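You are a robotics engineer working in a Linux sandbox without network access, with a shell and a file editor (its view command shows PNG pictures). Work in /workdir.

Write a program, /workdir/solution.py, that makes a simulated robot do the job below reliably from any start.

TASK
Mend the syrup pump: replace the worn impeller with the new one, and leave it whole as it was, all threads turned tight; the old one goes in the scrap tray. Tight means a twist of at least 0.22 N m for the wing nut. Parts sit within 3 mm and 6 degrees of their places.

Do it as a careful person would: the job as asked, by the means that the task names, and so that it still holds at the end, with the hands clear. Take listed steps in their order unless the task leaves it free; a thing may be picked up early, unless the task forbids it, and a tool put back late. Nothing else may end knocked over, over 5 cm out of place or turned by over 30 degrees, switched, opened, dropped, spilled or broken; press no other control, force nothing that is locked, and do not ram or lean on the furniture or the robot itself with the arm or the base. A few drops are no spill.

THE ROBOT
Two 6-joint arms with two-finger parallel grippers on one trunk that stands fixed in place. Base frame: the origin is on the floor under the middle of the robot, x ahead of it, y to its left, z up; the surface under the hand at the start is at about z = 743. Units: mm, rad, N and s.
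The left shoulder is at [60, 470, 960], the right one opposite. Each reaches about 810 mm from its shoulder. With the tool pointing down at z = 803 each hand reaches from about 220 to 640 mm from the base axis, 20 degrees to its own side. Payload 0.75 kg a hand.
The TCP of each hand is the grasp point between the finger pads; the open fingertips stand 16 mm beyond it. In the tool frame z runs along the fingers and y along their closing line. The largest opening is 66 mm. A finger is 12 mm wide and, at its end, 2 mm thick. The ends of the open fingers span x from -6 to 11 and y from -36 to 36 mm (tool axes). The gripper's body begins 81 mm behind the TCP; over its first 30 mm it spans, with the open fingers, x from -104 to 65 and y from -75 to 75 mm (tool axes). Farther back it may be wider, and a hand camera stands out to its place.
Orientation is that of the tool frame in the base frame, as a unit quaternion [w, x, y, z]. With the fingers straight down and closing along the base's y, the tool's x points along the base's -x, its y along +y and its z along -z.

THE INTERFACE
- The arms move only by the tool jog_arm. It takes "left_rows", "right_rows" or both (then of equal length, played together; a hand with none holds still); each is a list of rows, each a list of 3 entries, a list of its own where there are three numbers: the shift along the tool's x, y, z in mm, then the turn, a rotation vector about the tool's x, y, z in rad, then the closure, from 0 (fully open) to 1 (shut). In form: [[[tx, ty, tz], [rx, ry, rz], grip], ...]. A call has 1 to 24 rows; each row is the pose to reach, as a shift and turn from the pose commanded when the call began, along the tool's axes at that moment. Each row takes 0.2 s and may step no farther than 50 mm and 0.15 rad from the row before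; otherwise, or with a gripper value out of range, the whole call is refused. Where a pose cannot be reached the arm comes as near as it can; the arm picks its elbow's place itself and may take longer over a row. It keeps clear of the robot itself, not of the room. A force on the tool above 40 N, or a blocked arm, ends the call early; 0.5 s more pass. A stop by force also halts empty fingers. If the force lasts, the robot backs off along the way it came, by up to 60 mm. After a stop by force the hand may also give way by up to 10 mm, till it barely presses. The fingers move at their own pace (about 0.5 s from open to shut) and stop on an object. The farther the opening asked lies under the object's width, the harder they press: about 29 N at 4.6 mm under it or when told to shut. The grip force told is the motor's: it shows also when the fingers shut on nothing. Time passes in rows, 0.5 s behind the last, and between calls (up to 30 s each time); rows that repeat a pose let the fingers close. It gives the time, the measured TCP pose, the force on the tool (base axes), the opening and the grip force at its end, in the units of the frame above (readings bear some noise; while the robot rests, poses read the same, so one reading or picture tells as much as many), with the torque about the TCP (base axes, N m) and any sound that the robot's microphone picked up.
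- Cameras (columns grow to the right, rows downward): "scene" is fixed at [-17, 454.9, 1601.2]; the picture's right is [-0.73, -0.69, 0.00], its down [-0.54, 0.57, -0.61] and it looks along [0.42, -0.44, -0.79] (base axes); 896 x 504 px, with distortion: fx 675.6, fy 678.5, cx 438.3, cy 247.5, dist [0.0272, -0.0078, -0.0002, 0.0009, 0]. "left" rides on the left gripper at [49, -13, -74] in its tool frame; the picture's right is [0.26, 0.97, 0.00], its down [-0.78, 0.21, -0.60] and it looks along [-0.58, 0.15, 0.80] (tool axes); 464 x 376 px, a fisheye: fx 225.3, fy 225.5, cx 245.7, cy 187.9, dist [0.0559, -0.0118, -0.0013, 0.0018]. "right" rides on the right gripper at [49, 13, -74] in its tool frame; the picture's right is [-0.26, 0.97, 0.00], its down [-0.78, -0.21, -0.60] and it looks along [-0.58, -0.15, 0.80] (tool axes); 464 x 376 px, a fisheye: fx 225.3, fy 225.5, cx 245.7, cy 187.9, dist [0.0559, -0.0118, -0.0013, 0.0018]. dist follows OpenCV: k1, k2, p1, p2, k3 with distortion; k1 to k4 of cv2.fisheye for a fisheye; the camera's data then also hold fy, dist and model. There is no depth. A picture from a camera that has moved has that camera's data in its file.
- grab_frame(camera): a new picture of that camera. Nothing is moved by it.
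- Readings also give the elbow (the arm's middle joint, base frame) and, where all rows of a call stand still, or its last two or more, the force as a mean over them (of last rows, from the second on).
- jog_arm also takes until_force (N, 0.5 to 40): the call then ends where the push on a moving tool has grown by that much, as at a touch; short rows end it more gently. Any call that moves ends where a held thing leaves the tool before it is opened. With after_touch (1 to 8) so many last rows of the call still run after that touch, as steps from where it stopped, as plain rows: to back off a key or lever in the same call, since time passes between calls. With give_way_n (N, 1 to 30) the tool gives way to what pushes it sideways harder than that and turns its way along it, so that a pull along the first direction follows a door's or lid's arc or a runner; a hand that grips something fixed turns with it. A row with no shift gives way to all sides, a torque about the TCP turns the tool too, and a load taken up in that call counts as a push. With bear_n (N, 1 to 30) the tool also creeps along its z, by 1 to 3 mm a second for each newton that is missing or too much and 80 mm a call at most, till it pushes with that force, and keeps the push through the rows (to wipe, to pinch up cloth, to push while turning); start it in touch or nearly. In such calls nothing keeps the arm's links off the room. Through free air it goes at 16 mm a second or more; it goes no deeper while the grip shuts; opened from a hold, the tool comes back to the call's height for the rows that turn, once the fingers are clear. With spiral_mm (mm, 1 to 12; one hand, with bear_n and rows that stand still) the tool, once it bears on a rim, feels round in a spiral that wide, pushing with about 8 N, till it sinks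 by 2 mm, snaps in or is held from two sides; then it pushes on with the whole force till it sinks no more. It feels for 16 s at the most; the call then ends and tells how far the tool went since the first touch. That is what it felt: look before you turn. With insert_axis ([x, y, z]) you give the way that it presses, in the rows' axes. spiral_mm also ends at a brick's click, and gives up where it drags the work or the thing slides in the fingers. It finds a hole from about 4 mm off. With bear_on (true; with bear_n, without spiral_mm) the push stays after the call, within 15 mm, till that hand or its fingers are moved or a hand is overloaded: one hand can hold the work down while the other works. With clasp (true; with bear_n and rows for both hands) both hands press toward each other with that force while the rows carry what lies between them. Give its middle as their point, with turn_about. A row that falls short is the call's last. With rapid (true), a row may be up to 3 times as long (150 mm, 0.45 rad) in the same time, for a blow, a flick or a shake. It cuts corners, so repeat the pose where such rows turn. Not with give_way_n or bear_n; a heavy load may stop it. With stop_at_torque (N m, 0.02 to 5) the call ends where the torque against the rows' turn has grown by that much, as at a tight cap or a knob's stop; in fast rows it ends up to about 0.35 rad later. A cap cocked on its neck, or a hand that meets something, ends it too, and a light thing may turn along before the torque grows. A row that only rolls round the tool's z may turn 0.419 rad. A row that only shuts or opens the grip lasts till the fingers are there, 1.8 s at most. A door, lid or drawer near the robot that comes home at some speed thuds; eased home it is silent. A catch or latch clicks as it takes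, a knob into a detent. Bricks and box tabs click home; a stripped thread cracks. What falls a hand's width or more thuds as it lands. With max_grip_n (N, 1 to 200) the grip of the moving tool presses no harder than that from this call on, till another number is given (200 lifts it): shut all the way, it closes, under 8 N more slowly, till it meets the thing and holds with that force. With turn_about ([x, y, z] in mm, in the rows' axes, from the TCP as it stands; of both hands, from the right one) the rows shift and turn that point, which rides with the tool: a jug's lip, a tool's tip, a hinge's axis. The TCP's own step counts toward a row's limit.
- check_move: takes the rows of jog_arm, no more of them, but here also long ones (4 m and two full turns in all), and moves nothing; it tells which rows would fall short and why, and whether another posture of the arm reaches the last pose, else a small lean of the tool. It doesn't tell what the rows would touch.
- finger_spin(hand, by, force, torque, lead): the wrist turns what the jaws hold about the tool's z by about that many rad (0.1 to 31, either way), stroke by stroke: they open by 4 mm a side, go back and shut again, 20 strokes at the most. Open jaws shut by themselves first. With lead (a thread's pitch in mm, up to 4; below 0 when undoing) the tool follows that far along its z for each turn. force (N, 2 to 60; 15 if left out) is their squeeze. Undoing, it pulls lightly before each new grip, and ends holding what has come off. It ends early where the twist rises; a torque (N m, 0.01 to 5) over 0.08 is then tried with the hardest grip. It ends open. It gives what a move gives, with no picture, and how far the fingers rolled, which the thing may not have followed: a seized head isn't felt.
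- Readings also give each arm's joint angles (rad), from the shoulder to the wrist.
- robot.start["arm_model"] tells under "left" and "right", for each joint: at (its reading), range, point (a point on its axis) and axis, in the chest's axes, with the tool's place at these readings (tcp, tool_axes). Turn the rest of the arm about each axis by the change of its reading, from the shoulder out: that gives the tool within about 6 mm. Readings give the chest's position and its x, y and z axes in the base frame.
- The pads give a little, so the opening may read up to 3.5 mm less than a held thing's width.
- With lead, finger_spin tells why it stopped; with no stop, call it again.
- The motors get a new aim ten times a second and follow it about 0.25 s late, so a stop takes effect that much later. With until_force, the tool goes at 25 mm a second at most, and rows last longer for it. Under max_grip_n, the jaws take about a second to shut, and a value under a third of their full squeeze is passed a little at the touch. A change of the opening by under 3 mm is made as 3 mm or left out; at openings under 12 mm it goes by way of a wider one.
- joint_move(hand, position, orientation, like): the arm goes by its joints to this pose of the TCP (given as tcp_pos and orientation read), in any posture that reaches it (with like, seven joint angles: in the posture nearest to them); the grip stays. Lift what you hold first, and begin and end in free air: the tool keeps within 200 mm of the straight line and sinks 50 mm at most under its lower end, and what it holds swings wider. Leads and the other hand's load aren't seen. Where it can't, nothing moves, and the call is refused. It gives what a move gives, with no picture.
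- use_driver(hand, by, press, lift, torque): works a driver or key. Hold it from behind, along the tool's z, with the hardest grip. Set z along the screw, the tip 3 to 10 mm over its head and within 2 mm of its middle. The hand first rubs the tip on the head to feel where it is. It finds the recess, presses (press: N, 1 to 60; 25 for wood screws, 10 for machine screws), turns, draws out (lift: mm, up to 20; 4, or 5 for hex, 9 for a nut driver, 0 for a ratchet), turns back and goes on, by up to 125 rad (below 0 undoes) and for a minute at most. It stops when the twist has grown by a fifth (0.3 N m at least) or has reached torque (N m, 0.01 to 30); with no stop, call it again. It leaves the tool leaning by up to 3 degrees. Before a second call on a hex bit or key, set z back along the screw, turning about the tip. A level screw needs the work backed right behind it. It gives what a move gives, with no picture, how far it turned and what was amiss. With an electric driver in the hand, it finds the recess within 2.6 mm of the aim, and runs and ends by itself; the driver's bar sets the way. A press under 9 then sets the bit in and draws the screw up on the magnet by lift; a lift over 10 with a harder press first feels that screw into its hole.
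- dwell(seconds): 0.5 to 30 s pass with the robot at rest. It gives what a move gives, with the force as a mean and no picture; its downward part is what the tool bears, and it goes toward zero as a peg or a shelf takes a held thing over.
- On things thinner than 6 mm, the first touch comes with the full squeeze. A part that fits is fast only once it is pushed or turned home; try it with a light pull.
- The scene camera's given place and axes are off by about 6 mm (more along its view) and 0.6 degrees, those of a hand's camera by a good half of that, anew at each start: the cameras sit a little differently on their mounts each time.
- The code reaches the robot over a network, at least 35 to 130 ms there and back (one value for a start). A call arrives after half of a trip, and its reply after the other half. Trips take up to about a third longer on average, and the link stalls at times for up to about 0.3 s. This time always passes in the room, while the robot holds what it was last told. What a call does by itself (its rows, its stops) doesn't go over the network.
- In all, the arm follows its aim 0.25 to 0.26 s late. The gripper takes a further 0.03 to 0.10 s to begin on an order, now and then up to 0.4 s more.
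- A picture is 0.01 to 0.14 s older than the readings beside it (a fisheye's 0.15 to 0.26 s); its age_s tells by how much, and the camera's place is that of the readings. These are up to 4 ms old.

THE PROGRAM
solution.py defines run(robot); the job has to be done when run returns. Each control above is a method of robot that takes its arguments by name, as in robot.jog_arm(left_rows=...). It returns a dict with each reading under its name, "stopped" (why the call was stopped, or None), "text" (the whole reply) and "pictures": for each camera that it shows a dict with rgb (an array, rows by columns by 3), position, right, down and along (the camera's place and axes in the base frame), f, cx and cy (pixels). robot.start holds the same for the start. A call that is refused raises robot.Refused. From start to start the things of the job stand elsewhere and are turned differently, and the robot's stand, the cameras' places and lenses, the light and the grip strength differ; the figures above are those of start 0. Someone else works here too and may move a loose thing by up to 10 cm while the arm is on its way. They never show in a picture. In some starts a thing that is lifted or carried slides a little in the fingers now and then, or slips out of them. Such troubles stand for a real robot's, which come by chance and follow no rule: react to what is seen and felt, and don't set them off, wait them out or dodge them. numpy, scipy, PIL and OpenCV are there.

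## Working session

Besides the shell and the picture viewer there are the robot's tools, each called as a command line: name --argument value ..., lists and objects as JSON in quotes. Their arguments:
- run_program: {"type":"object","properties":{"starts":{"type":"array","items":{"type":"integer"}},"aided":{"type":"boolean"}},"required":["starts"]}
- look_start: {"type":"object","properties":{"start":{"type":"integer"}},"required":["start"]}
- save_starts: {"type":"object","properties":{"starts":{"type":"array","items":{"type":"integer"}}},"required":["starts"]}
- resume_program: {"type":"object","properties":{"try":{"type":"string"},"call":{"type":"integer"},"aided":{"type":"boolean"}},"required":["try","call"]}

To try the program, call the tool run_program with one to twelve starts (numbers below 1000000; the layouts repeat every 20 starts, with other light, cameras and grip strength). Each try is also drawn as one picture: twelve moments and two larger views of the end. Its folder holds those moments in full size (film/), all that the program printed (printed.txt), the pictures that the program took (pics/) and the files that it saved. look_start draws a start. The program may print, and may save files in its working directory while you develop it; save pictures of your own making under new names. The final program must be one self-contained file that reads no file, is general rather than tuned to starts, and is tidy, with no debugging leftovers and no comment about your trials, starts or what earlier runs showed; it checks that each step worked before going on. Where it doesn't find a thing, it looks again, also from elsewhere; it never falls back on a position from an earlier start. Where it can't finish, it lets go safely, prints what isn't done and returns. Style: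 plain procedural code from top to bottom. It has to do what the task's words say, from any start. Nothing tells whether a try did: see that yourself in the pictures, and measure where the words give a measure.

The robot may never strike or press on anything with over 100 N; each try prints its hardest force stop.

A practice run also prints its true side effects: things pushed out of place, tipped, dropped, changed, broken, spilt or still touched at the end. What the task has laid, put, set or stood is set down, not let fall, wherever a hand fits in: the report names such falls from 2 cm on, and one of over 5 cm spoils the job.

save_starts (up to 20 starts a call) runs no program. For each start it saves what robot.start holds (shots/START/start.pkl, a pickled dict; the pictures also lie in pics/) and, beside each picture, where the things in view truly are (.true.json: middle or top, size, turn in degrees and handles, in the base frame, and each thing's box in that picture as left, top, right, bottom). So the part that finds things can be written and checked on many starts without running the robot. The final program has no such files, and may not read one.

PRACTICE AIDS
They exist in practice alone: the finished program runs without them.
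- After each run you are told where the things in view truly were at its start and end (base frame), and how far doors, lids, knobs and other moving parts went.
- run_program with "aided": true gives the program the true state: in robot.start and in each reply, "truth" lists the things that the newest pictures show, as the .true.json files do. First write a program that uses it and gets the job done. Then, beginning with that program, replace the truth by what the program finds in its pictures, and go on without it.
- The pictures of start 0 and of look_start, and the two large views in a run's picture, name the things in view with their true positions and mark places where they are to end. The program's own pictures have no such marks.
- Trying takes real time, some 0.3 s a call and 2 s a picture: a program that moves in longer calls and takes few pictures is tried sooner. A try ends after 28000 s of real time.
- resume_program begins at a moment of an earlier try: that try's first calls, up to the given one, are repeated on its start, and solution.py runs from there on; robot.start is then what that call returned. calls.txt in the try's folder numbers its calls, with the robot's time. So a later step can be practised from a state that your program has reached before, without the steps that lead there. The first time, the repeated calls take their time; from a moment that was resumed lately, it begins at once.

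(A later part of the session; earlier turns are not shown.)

View /workdir/tmp/m0.png

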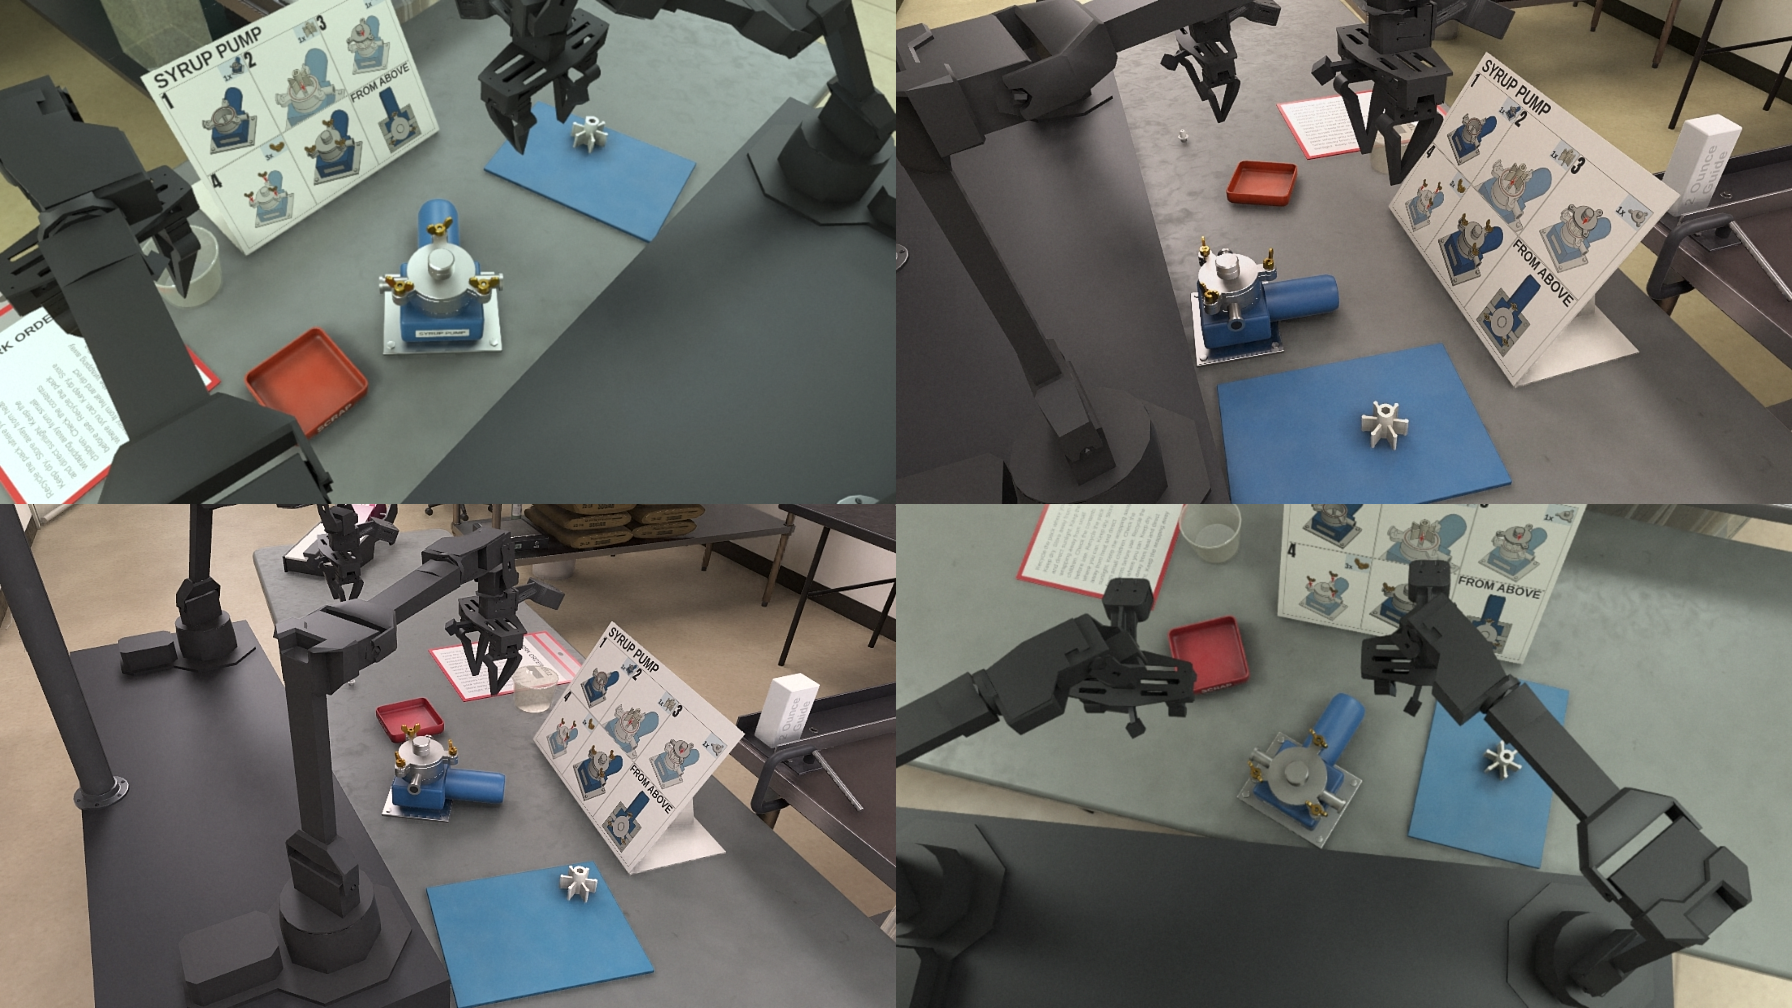

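View /workdir/tmp/m4.png

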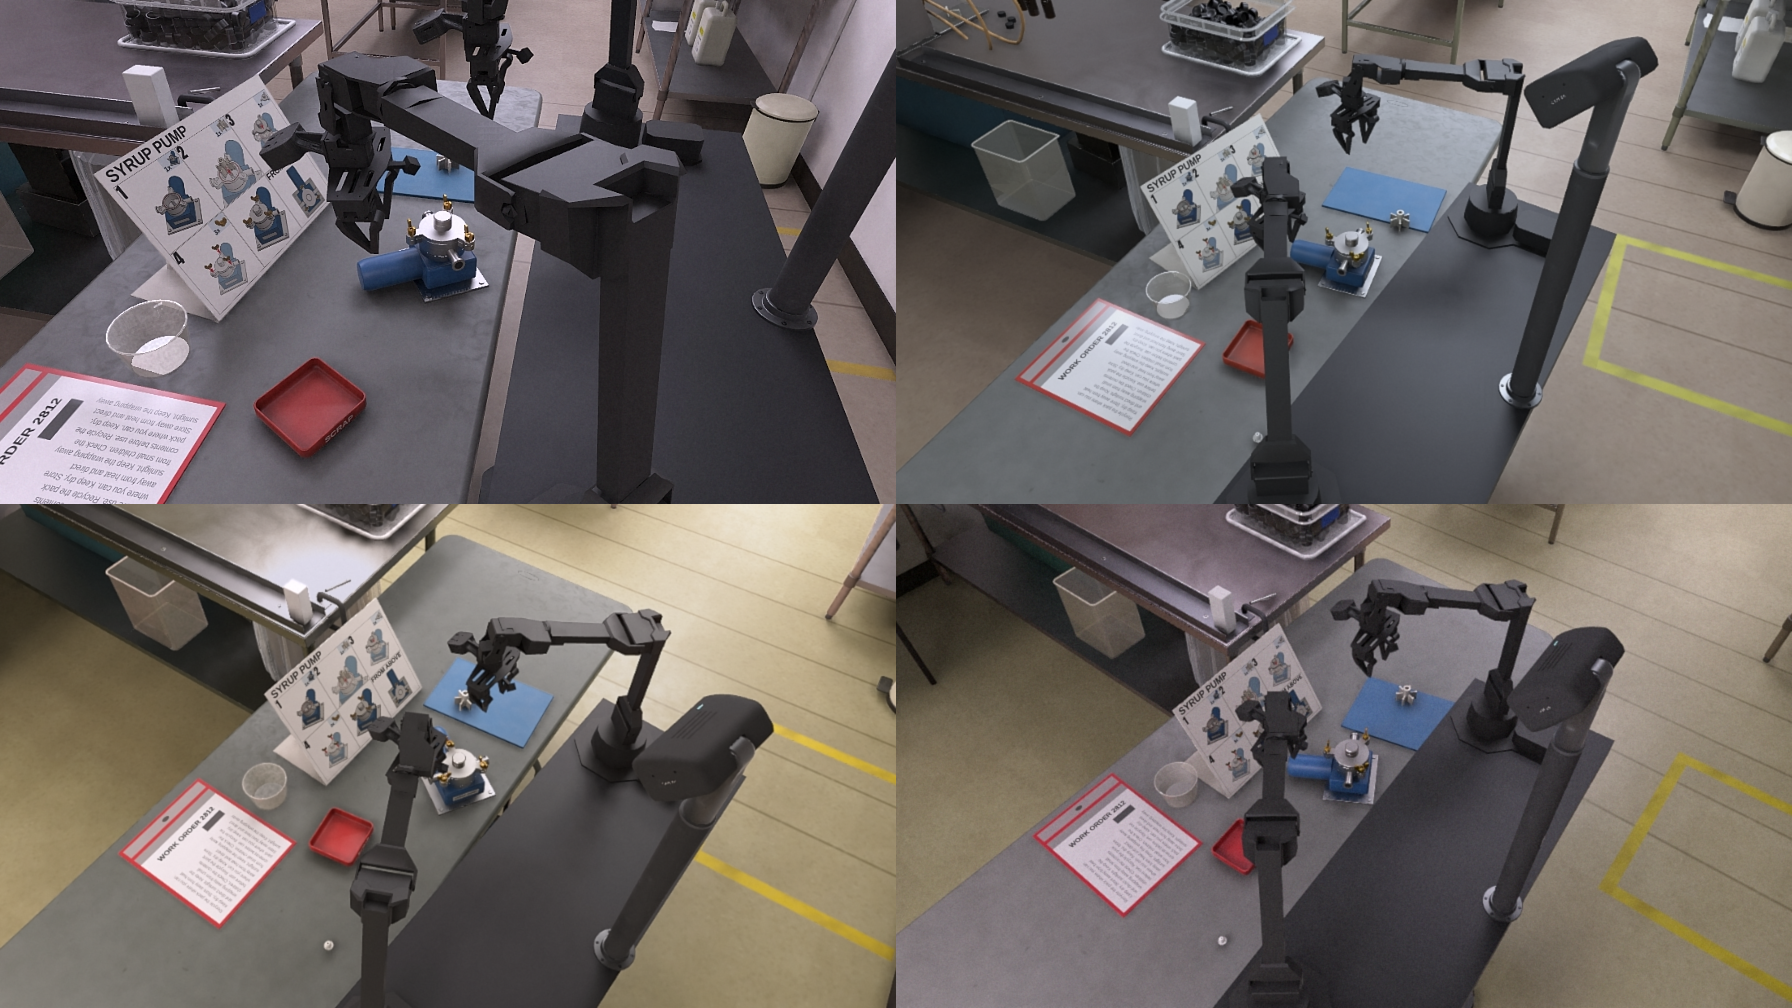

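View /workdir/tmp/m16.png

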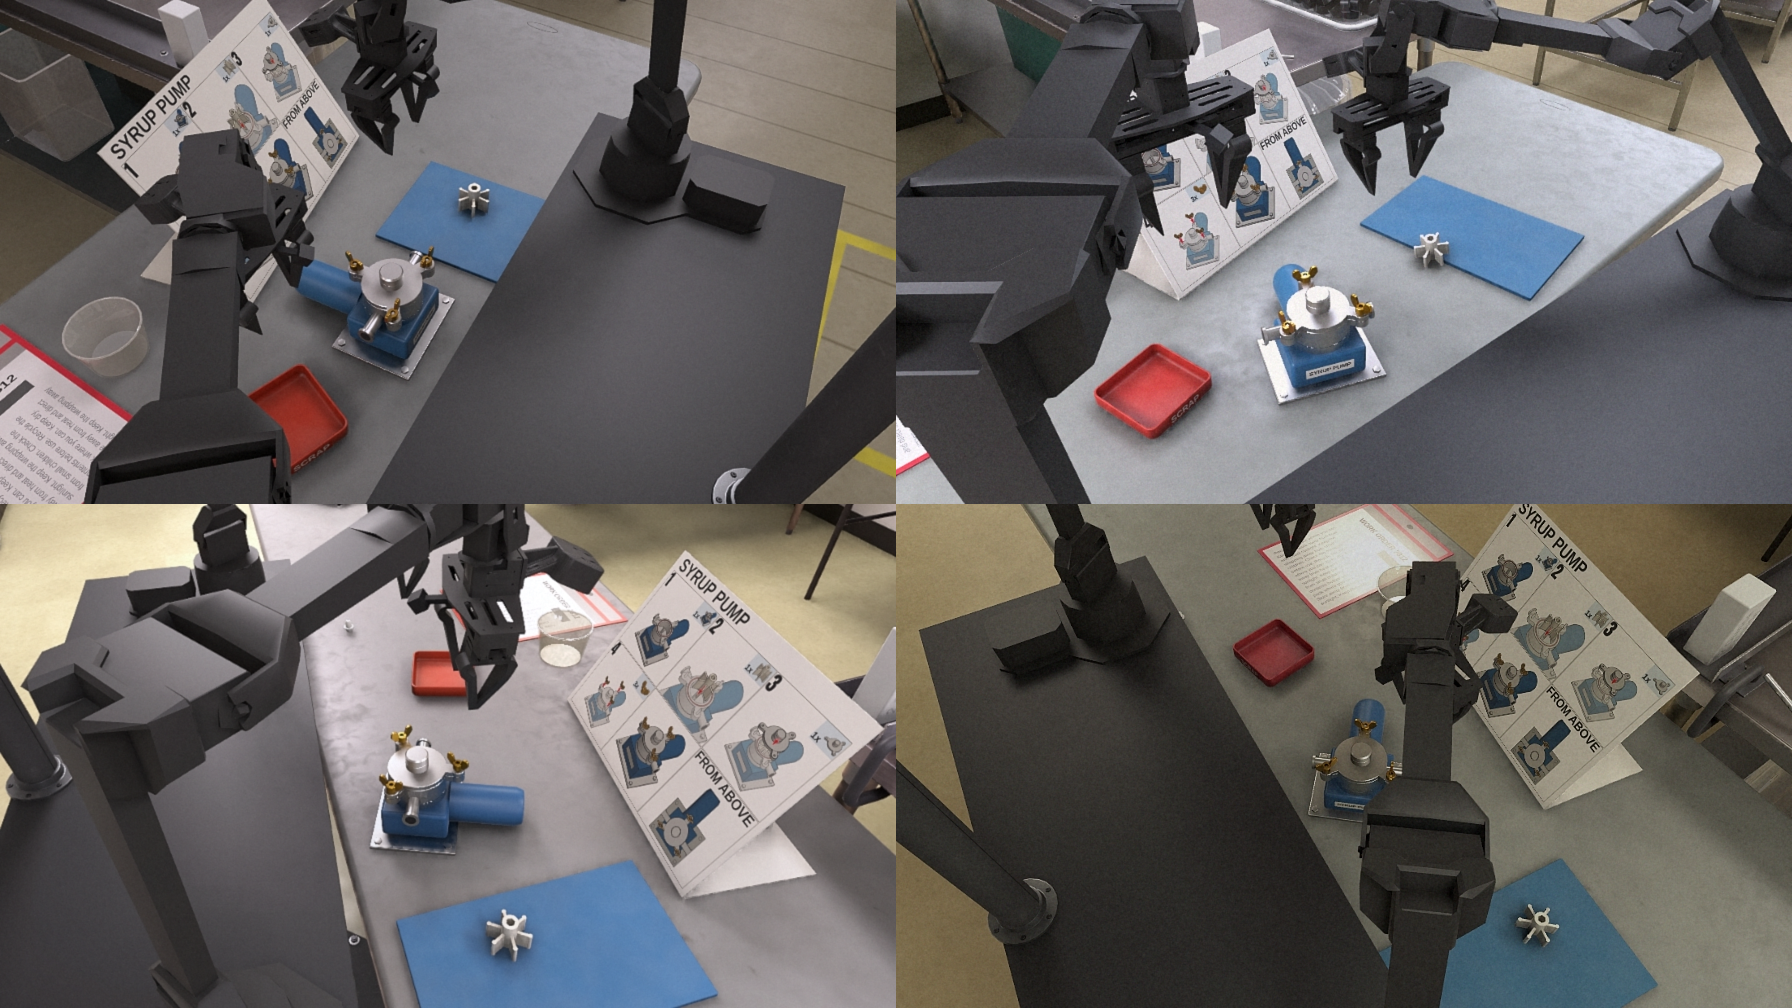

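```bash
cd /workdir; python3 -c "
from PIL import Image
a=Image.open('shots/1/pics/000_scene.png')
b=Image.open('shots/0/pics/000_scene.png')
o=Image.new('RGB',(1800,1200))
o.paste(a.crop((280,215,460,375)).resize((900,800),Image.LANCZOS),(0,0))
o.paste(b.crop((355,195,535,355)).resize((900,800),Image.LANCZOS),(900,0))
o.paste(a.crop((450,390,530,460)).resize((457,400),Image.LANCZOS),(0,800))
o.paste(a.crop((540,90,760,280)).resize((463,400),Image.LANCZOS),(460,800))
o.paste(b.crop((190,10,420,160)).resize((613,400),Image.LANCZOS),(930,800))
o.save('tmp/a.png')"
```

```text
(no output)
```

View /workdir/tmp/a.png

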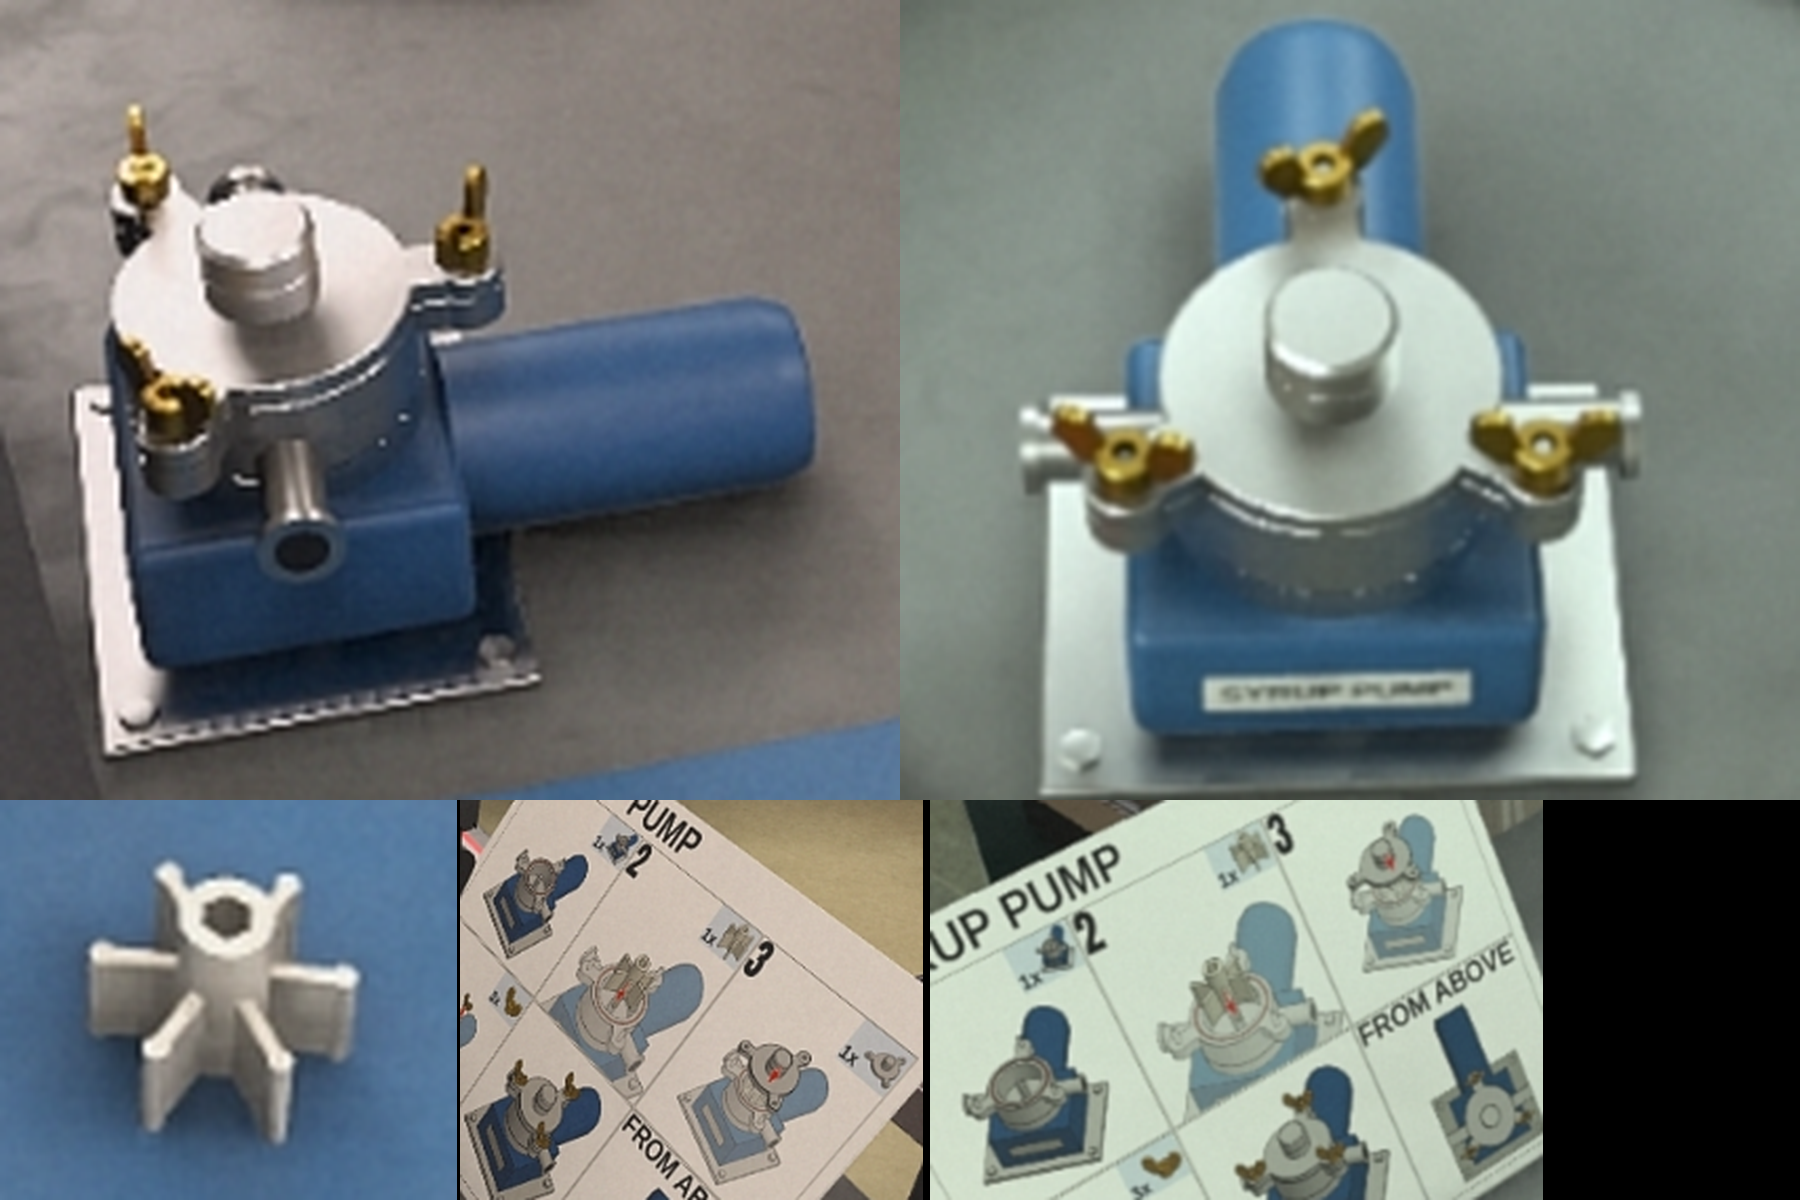

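```bash
cd /workdir; cat > truth.py <<'E'
import json,pickle,numpy as np
def truth(s):
    T={}
    for c in ['scene','left','right']:
        for t in json.load(open(f'/workdir/shots/{s}/pics/000_{c}.true.json'))['things']:
            if 'centre' in t: T[(t['name'],tuple(t['centre']))]=t
    o={}
    for (n,_),t in T.items(): o.setdefault(n,[]).append(t)
    return o
E
python3 -c "
from truth import *
for s in range(20):
    T=truth(s)
    f=lambda t:'%3d/%3d'%(np.hypot(t['centre'][0]-60,t['centre'][1]-470),np.hypot(t['centre'][0]-60,t['centre'][1]+470))
    print(s,'nuts',[f(t) for t in T['wing nut']],'cov',f(T['pump cover'][0]),'new',f(T['new impeller'][0]),'tray',f(T['scrap tray'][0]), 'scale %.3f'%(T['syrup pump'][0]['size'][1]/228))
"
cat > solution.py <<'E'
import numpy as np, pickle, time, os
from scipy.spatial.transform import Rotation as Rot
LOG=[]
def pose(r,h):
    q=r[h+'_orientation']; return np.array(r[h+'_tcp_pos'],float), Rot.from_quat([q[1],q[2],q[3],q[0]]).as_matrix()
def down(yaw,tilt=0):
    return Rot.from_euler('z',yaw).as_matrix()@Rot.from_euler('y',-tilt).as_matrix()@np.diag([-1.,1,-1])
def run(robot):
    print(os.getcwd(), os.listdir('.'), [a for a in dir(robot) if not a.startswith('_')])
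    def call(n,**k):
        t=time.time(); r=getattr(robot,n)(**k); LOG.append((n,k,r)); print(n,'real %.2f'%(time.time()-t), list(r.get('pictures',{}))); return r
    r=robot.start; LOG.append(('start',{},r))
    cmd={h:pose(r,h) for h in ('left','right')}
    def move(h,p,R,g=0,step=25):
        p0,R0=cmd[h]; d=R0.T@(np.array(p)-p0); w=Rot.from_matrix(R0.T@R).as_rotvec()
        n=int(max(1,np.ceil(np.linalg.norm(d)/step),np.ceil(np.linalg.norm(w)/0.14)))
        rows=[[list(d*(i+1)/n),list(w*(i+1)/n),g] for i in range(n)]
        r=call('jog_arm',**{h+'_rows':rows}); cmd[h]=(np.array(p,float),R)
        pm,Rm=pose(r,h); print('  err',np.round(pm-p,1),np.round(np.degrees(Rot.from_matrix(Rm@R.T).as_rotvec()),2),r[h+'_ft_force'],r[h+'_ft_torque'],r['stopped'],r['time_s'])
        return r
    print(r['truth'])
    T={t['name']:t for t in r['truth']} if isinstance(r['truth'],list) else None
    c=np.array(T['pump cover']['centre'])
    r=move('right',c+[0,0,130],down(0))
    print(r['text']); print([k for k in r])
    r=call('grab_frame',camera='right'); print(r['text']); print([k for k in r])
    for off,yaw,tilt in [([0,0,60],0,0),([0,0,60],0.8,0),([0,0,60],1.6,0),([0,0,60],2.4,0),([0,0,60],0.8,0),([0,0,60],-0.8,0),([44,-6,45],-0.8,0),([44,-6,45],0.3,0),([44,-6,45],1.2,0)]:
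        move('right',c+off,down(yaw,tilt)); call('grab_frame',camera='right')
    call('grab_frame',camera='scene')
    for g in (0.25,0.5,0.75,1):
        r=move('right',c+off,down(yaw,tilt),g); print(r['right_grip_width'],r['right_finger_force']); call('grab_frame',camera='right')
    r=call('check_move',right_rows=[[[0,0,-500],[0,0,0],0]]); print(r)
    r=call('dwell',seconds=1); print(r['text'])
    pickle.dump(LOG,open('log.pkl','wb'))
E
```

```text
0 nuts ['559/595', '459/670', '478/568'] cov 511/605 new 906/357 tray 389/821 scale 1.048
1 nuts ['722/363', '640/366', '731/276'] cov 702/339 new 979/320 tray 473/688 scale 0.943
2 nuts ['723/446', '621/485', '674/383'] cov 682/438 new 1037/409 tray 518/670 scale 0.982
3 nuts ['604/489', '498/536', '570/430'] cov 566/483 new 889/314 tray 545/750 scale 1.022
4 nuts ['602/546', '560/485', '660/448'] cov 604/504 new 965/357 tray 434/851 scale 0.969
5 nuts ['715/434', '649/393', '752/330'] cov 707/394 new 916/242 tray 431/699 scale 1.000
6 nuts ['744/437', '637/465', '703/359'] cov 705/421 new 972/446 tray 523/741 scale 1.022
7 nuts ['674/458', '628/396', '736/350'] cov 676/412 new 1002/278 tray 450/744 scale 1.057
8 nuts ['744/480', '667/431', '772/373'] cov 730/438 new 1074/385 tray 569/722 scale 1.031
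9 nuts ['684/485', '601/460', '703/381'] cov 667/450 new 990/398 tray 589/685 scale 1.018
10 nuts ['738/457', '668/401', '779/347'] cov 729/412 new 964/393 tray 559/710 scale 1.061
11 nuts ['689/510', '631/453', '732/411'] cov 684/468 new 922/217 tray 498/696 scale 0.965
12 nuts ['741/432', '652/505', '657/411'] cov 695/443 new 1041/372 tray 543/653 scale 0.974
13 nuts ['775/349', '676/368', '753/268'] cov 743/330 new 1146/340 tray 644/663 scale 0.987
14 nuts ['636/564', '557/528', '658/460'] cov 620/526 new 882/477 tray 479/731 scale 0.991
15 nuts ['702/420', '592/472', '653/363'] cov 659/417 new 990/254 tray 548/670 scale 1.048
16 nuts ['630/497', '545/489', '644/399'] cov 611/468 new 869/271 tray 445/669 scale 1.004
17 nuts ['538/648', '438/680', '495/581'] cov 500/637 new 761/463 tray 425/863 scale 0.961
18 nuts ['671/458', '574/482', '650/383'] cov 639/443 new 879/334 tray 448/780 scale 0.965
19 nuts ['518/576', '509/504', '596/486'] cov 534/534 new 879/373 tray 293/831 scale 0.939
```

run_program --starts '[1]' --aided true

```text
start 1: the program ran to its end; ended at 28 s after 31 calls; force stops 0; side effects: none; picture: runs/002_start1/film.png
truly, at the start (base frame, mm): syrup pump middle [300.0, -205.0, 794.0], turned -98.0 degrees; new impeller middle [380.0, -456.0, 770.0], turned 33.0 degrees; pump cover middle [267.0, -201.0, 847.0], turned -98.0 degrees; wing nut middle [311.0, -207.0, 851.0], turned -125.0 degrees; wing nut middle [233.0, -147.0, 850.0], turned -98.0 degrees; wing nut middle [220.0, -244.0, 851.0], turned 121.0 degrees; scrap tray top [393.0, 133.0, 745.0], turned -118.0 degrees; scrap tray middle [393.0, 133.0, 754.0], turned -118.0 degrees; spares board middle [347.0, -439.0, 745.0], turned -97.0 degrees;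 pump leaflet middle [681.0, -236.0, 880.0], turned -92.0 degrees
truly, at the end (base frame, mm): syrup pump middle [300.0, -205.0, 794.0], turned -98.0 degrees; new impeller middle [380.0, -456.0, 770.0], turned 33.0 degrees; pump cover middle [267.0, -201.0, 847.0], turned -98.0 degrees; wing nut middle [311.0, -207.0, 851.0], turned -125.0 degrees; wing nut middle [233.0, -147.0, 850.0], turned -98.0 degrees; wing nut middle [220.0, -244.0, 851.0], turned 121.0 degrees; scrap tray top [393.0, 133.0, 745.0], turned -118.0 degrees; spares board middle [347.0, -439.0, 745.0], turned -97.0 degrees; scrap tray middle [393.0, 133.0, 754.0], turned -118.0 degrees; pump leaflet middle [681.0, -236.0, 880.0], turned -92.0 degrees
 (1 is at the shoulder); short by 174.0 mm and 0.0 rad; no clear posture reaches the last pose from here)', 'right hand would fall short': 'row 1 (row 1: joint 5 at its end (1 is at the shoulder); short by 174.0 mm and 0.0 rad; no clear posture reaches the last pose from here)', 'truth': [{'name': 'syrup pump', 'centre': [300.0, -205.0, 794.0], 'size': [151.0, 215.0, 106.0], 'yaw': -98.0, 'tilt': 0, 'foot_top_z': [741.0, 847.0]}, {'name': 'new impeller', 'centre': [380.0, -456.0, 770.0], 'size': [57.0, 50.0, 42.0], 'yaw': 33.0, 'tilt': 0, 'foot_top_z': [749.0, 791.0]}, {'name': 'pump cover', 'centre': [267.0, -201.0, 847.0], 'size': [118.0, 109.0, 30.0], 'yaw': -98.0, 'tilt': 0, 'foot_top_z': [832.0, 863.0]}, {'name': 'wing nut', 'centre': [311.0, -207.0, 851.0], 'size': [36.0, 14.0, 20.0], 'yaw': -125.0, 'tilt': 0, 'foot_top_z': [841.0, 861.0]}, {'name': 'wing nut', 'centre': [233.0, -147.0, 850.0], 'size': [36.0, 14.0, 20.0], 'yaw': -98.0, 'tilt': 0, 'foot_top_z': [840.0, 860.0]}, {'name': 'wing nut', 'centre': [220.0, -244.0, 851.0], 'size': [36.0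, 14.0, 20.0], 'yaw': 121.0, 'tilt': 0, 'foot_top_z': [841.0, 862.0]}, {'name': 'scrap tray', 'top': [393.0, 133.0, 745.0], 'size': [106.0, 106.0], 'yaw': -118.0}, {'name': 'spares board', 'centre': [347.0, -439.0, 745.0], 'size': [222.0, 320.0, 8.0], 'yaw': -97.0, 'tilt': 0, 'foot_top_z': [741.0, 749.0]}, {'name': 'scrap tray', 'centre': [393.0, 133.0, 754.0], 'size': [117.0, 117.0, 25.0], 'yaw': -118.0, 'tilt': 0, 'foot_top_z': [741.0, 766.0]}, {'name': 'pump leaflet', 'centre': [681.0, -236.0, 880.0], 'size': [438.0, 201.0, 276.0], 'yaw': -92.0, 'tilt': 0, 'foot_top_z': [741.0, 1018.0]}], 'pictures': {}}
dwell real 0.74 []
time_s: 27.7
left_tcp_pos: [289.8, -10.1, 1012.7]
left_orientation: [-0.003, 0.001, 1.0, 0.007]
left_ft_force: [-5.3, 10.7, -5.3]
left_mean force: [-5.94, 11.89, -5.5]
left_ft_torque: [-0.15, -0.15, 0.05]
left_grip_width: 66.0
left_finger_force: 0.2
left_joint angles: [1.124, 0.721, 0.0, 0.628, 0.002, 1.81, 1.122]
left_elbow: [165.0, 250.9, 1146.0]
right_tcp_pos: [312.1, -208.9, 892.8]
right_orientation: [0.002, -0.563, 0.826, -0.005]
right_ft_force: [-1.6, -3.2, 0.2]
right_mean force: [-3.05, -3.99, 0.06]
right_ft_torque: [0.13, -0.03, -0.06]
right_grip_width: 0.0
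right_finger_force: 25.5
right_joint angles: [0.81, 0.157, 0.0, 1.955, -0.014, 1.03, -0.38]
right_elbow: [133.1, -393.1, 1246.9]
chest position: [-0.1, 0.0, 960.1]
chest axes: [[1.0, 0.0, 0.0], [0.0, 1.0, 0.0], [0.0, 0.0, 1.0]]
```

```bash
cd /workdir; ls runs runs/002_start1 runs/002_start1/pics; cut -c1-260 runs/002_start1/printed.txt | grep -v "^left_\|^right_\|^chest" | head -90; head -5 runs/002_start1/calls.txt | cut -c1-300
```

```text
runs:
002_start1

runs/002_start1:
calls.txt
film
film.png
log.pkl
pics
printed.txt
solution.py

runs/002_start1/pics:
000_left.json
000_left.png
000_right.json
000_right.png
000_scene.json
000_scene.png
002_right.json
002_right.png
004_right.json
004_right.png
007_right.json
007_right.png
009_right.json
009_right.png
011_right.json
011_right.png
014_right.json
014_right.png
016_right.json
016_right.png
018_right.json
018_right.png
021_right.json
021_right.png
023_right.json
023_right.png
024_scene.json
024_scene.png
026_right.json
026_right.png
028_right.json
028_right.png
030_right.json
030_right.png
032_right.json
032_right.png
/workdir/runs/002_start1 ['.link', 'solution.py', 'printed.txt', 'pics'] ['Refused', 'start']
[{'name': 'syrup pump', 'centre': [300.0, -205.0, 794.0], 'size': [151.0, 215.0, 106.0], 'yaw': -98.0, 'tilt': 0, 'foot_top_z': [741.0, 847.0]}, {'name': 'new impeller', 'centre': [380.0, -456.0, 770.0], 'size': [57.0, 50.0, 42.0], 'yaw': 33.0, 'tilt': 0, 'foo
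jog_arm real 1.51 []
  err [ 1.7 -1.3  3.3] [-0.11 -0.57 -0.23] [1.3, 1.3, 3.8] [-0.12, 0.2, 0.01] None 2.9
time_s: 2.9
right joints allow a turn about the tool's z of: [2.094, -3.84]
['stopped', 'text', 'time_s', 'left_tcp_pos', 'left_orientation', 'left_ft_force', 'left_ft_torque', 'left_grip_width', 'left_finger_force', 'left_joint angles', 'left_elbow', 'right_tcp_pos', 'right_orientation', 'right_ft_force', 'right_ft_torque', 'right_gr
grab_frame real 0.67 ['right']
taken
['stopped', 'text', 'taken', 'truth', 'pictures']
jog_arm real 0.69 []
  err [ 2.5 -0.1  5.9] [ 0.11 -0.8  -0.11] [-0.2, 2.3, 3.8] [-0.12, 0.18, -0.06] None 4.2
grab_frame real 0.58 ['right']
jog_arm real 0.99 []
  err [ 2.6 -0.1  2.7] [ 0.06 -0.72 -0.3 ] [-2.0, -2.4, 0.9] [0.15, -0.15, 0.0] None 6.2
grab_frame real 0.89 ['right']
jog_arm real 1.01 []
  err [ 2.1 -0.2  2.2] [ 0.01 -0.49 -0.38] [1.2, 2.0, 2.4] [-0.17, 0.16, -0.02] None 8.1
grab_frame real 0.61 ['right']
jog_arm real 0.96 []
  err [ 2.1 -0.3  1.8] [-0.1  -0.58 -0.22] [0.0, 0.2, 1.9] [-0.07, -0.02, 0.02] None 10.0
grab_frame real 0.66 ['right']
jog_arm real 1.48 []
  err [ 2.2 -0.3  1.8] [-0.14 -0.56  0.68] [-1.2, -0.3, 0.5] [0.09, -0.15, 0.05] None 13.1
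grab_frame real 0.85 ['right']
jog_arm real 1.56 []
  err [ 2.1 -0.4  1.8] [-0.12 -0.57  0.55] [0.6, 0.4, 2.7] [-0.08, 0.01, 0.07] None 16.2
grab_frame real 0.71 ['right']
jog_arm real 0.55 []
  err [-2.7 -2.5  2. ] [-0.56 -0.14 -0.06] [-5.5, -5.8, 0.0] [-0.16, 0.21, -0.06] None 17.4
grab_frame real 0.54 ['right']
jog_arm real 1.15 []
  err [ 0.1 -1.6  0.8] [-0.42 -0.29 -0.64] [-5.9, -5.7, -1.3] [0.1, 0.0, -0.07] None 19.6
grab_frame real 0.88 ['right']
jog_arm real 1.09 []
  err [ 0.6 -1.8  0.7] [-0.41 -0.42 -0.77] [0.1, -0.1, 1.2] [-0.15, 0.19, -0.03] None 21.7
grab_frame real 0.59 ['right']
grab_frame real 0.77 ['scene']
jog_arm real 0.52 []
  err [ 0.8 -1.1  0.9] [-0.25 -0.45  0.06] [-4.9, -3.9, -1.2] [0.09, -0.19, 0.08] None 22.7
50.0 0.1
grab_frame real 0.59 ['right']
jog_arm real 0.53 []
  err [ 1.1 -1.4  0.9] [-0.34 -0.51 -0.1 ] [-2.3, -5.2, -1.1] [0.08, -0.03, -0.01] None 23.8
33.0 0.1
grab_frame real 0.55 ['right']
jog_arm real 0.57 []
  err [ 0.7 -1.5  0.9] [-0.41 -0.42 -0.1 ] [-4.4, -3.3, -1.5] [0.11, -0.22, 0.02] None 24.9
16.0 0.0
grab_frame real 0.54 ['right']
jog_arm real 0.51 []
  err [ 1.1 -1.9  0.8] [-0.34 -0.51 -0.2 ] [-2.8, -4.3, 0.1] [0.14, 0.0, -0.03] None 26.0
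0.0 25.6
grab_frame real 0.59 ['right']
check_move real 0.11 []
{'stopped': None, 'text': 'right hand would fall short: row 1 (row 1: joint 5 at its end (1 is at the shoulder); short by 174.0 mm and 0.0 rad; no clear posture reaches the last pose from here)', 'right hand would fall short': 'row 1 (row 1: joint 5 at its end
dwell real 0.74 []
time_s: 27.7
1 2.9 s jog_arm
2 3.0 s grab_frame
3 4.2 s jog_arm
4 4.2 s grab_frame
5 6.2 s jog_arm
```

```bash
cd /workdir; cat > mont.py <<'E'
import sys,glob,numpy as np
from PIL import Image,ImageDraw
def mont(files,out,cols=4,scale=1,crop=None):
    ims=[]
    for f in files:
        im=Image.open(f).convert('RGB') if isinstance(f,str) else Image.fromarray(f)
        if crop: im=im.crop(crop)
        if scale!=1: im=im.resize((int(im.width*scale),int(im.height*scale)),Image.LANCZOS)
        if isinstance(f,str): ImageDraw.Draw(im).text((2,2),f.split('/')[-1],fill=(255,255,0))
        ims.append(im)
    w=max(i.width for i in ims);h=max(i.height for i in ims)
    o=Image.new('RGB',(w*min(cols,len(ims)),h*((len(ims)+cols-1)//cols)))
    for k,i in enumerate(ims): o.paste(i,(w*(k%cols),h*(k//cols)))
    o.save(out)
if __name__=='__main__':
    mont(sys.argv[3:],'/workdir/tmp/a.png',int(sys.argv[1]),float(sys.argv[2]))
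E
python3 mont.py 4 1 $(ls runs/002_start1/pics/0*_right.png | sed -n '2,3p;5,14p')
```

```text
(no output)
```

View /workdir/tmp/a.png

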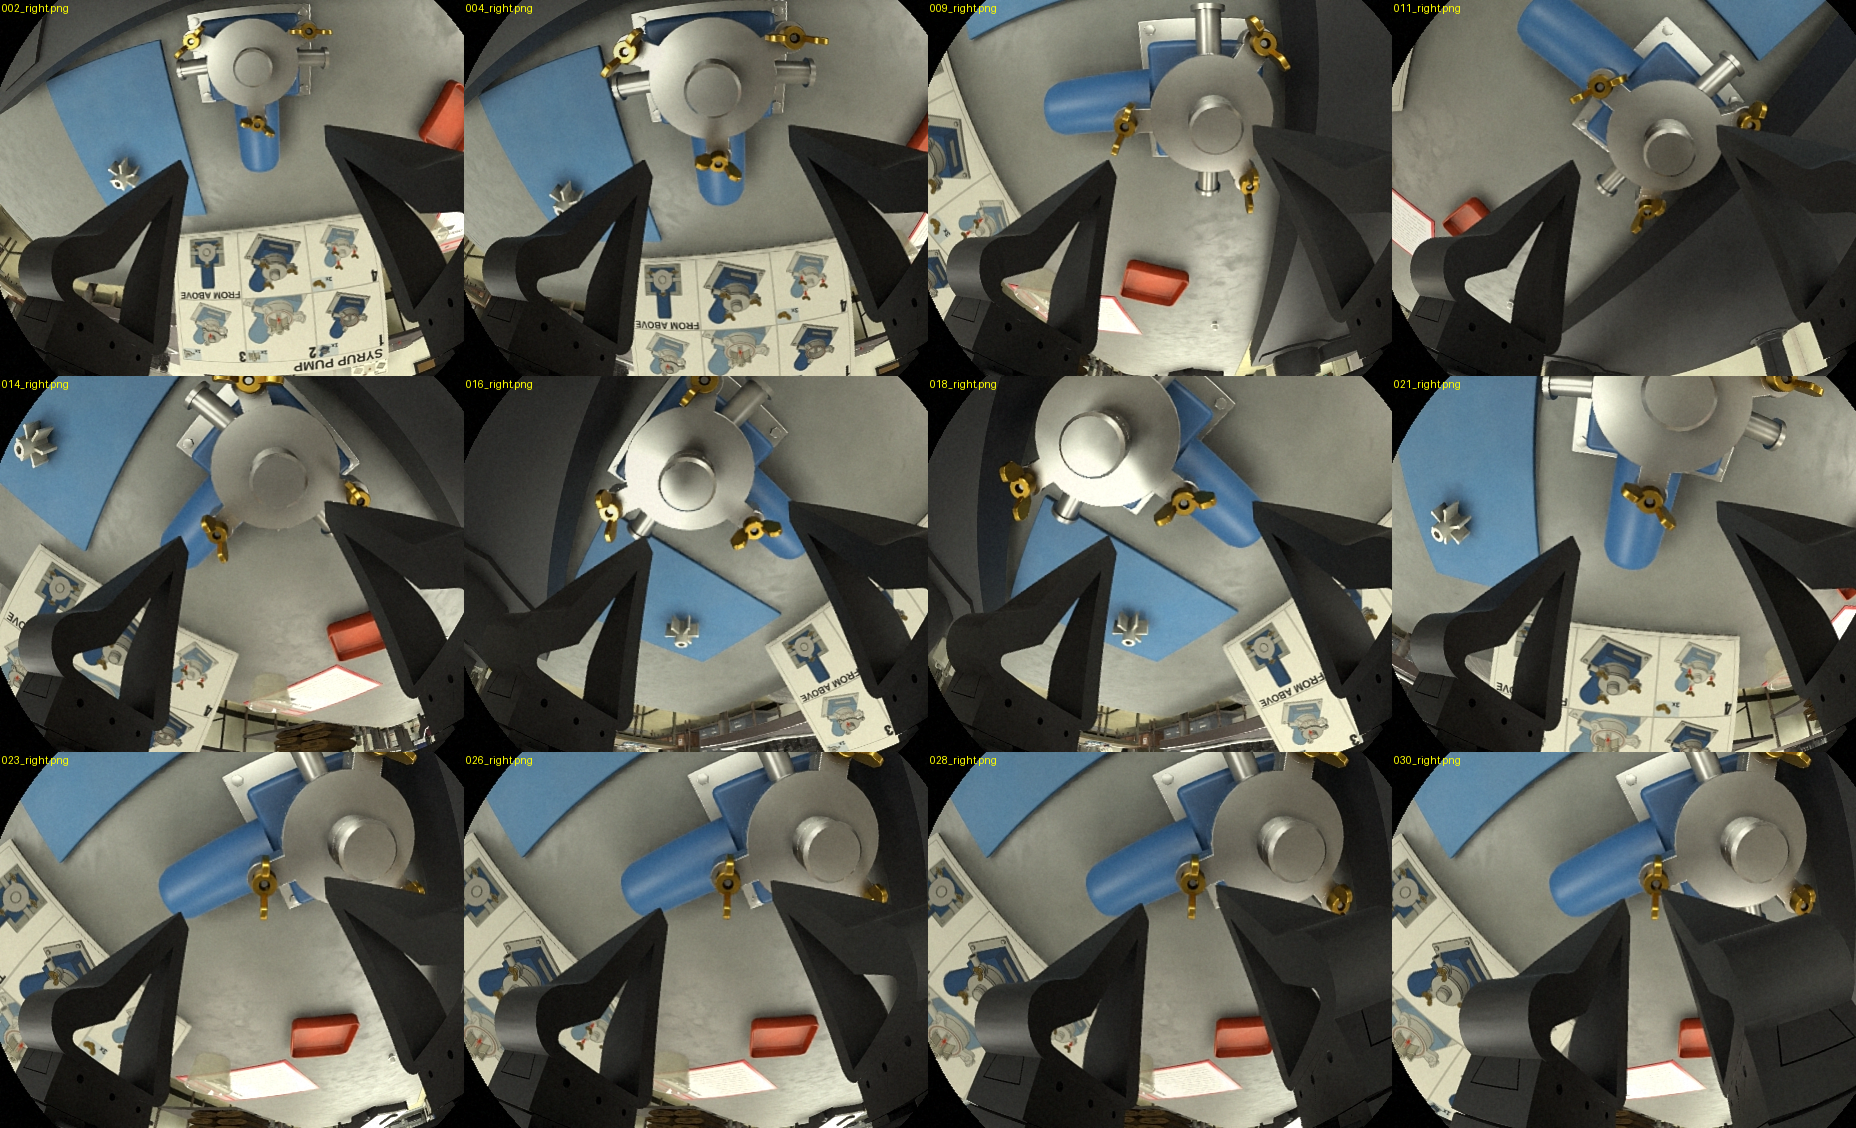

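```bash
cd /workdir; cat > zoom.py <<'E'
import sys,numpy as np
from PIL import Image,ImageDraw
def zoom(f,box,k,grid=20):
    im=Image.open(f).convert('RGB') if isinstance(f,str) else Image.fromarray(f)
    im=im.crop(box).resize(((box[2]-box[0])*k,(box[3]-box[1])*k),Image.BICUBIC)
    d=ImageDraw.Draw(im)
    if grid:
        for x in range(-(-box[0]//grid)*grid,box[2],grid):
            X=(x-box[0]+.5)*k; d.line([X,0,X,8],fill=(255,0,0)); d.text((X+2,8),str(x),fill=(255,255,0))
            for y in range(-(-box[1]//grid)*grid,box[3],grid):
                Y=(y-box[1]+.5)*k; d.ellipse([X-1,Y-1,X+1,Y+1],fill=(255,0,0))
        for y in range(-(-box[1]//grid)*grid,box[3],grid):
            Y=(y-box[1]+.5)*k; d.line([0,Y,8,Y],fill=(255,0,0)); d.text((8,Y),str(y),fill=(255,255,0))
    return np.array(im)
E
python3 -c "
from zoom import *; from mont import mont
r='runs/002_start1/pics/'
mont([zoom(r+'004_right.png',(130,0,370,220),4),zoom(r+'009_right.png',(130,0,370,220),4)],'tmp/a.png',2)"
```

```text
(no output)
```

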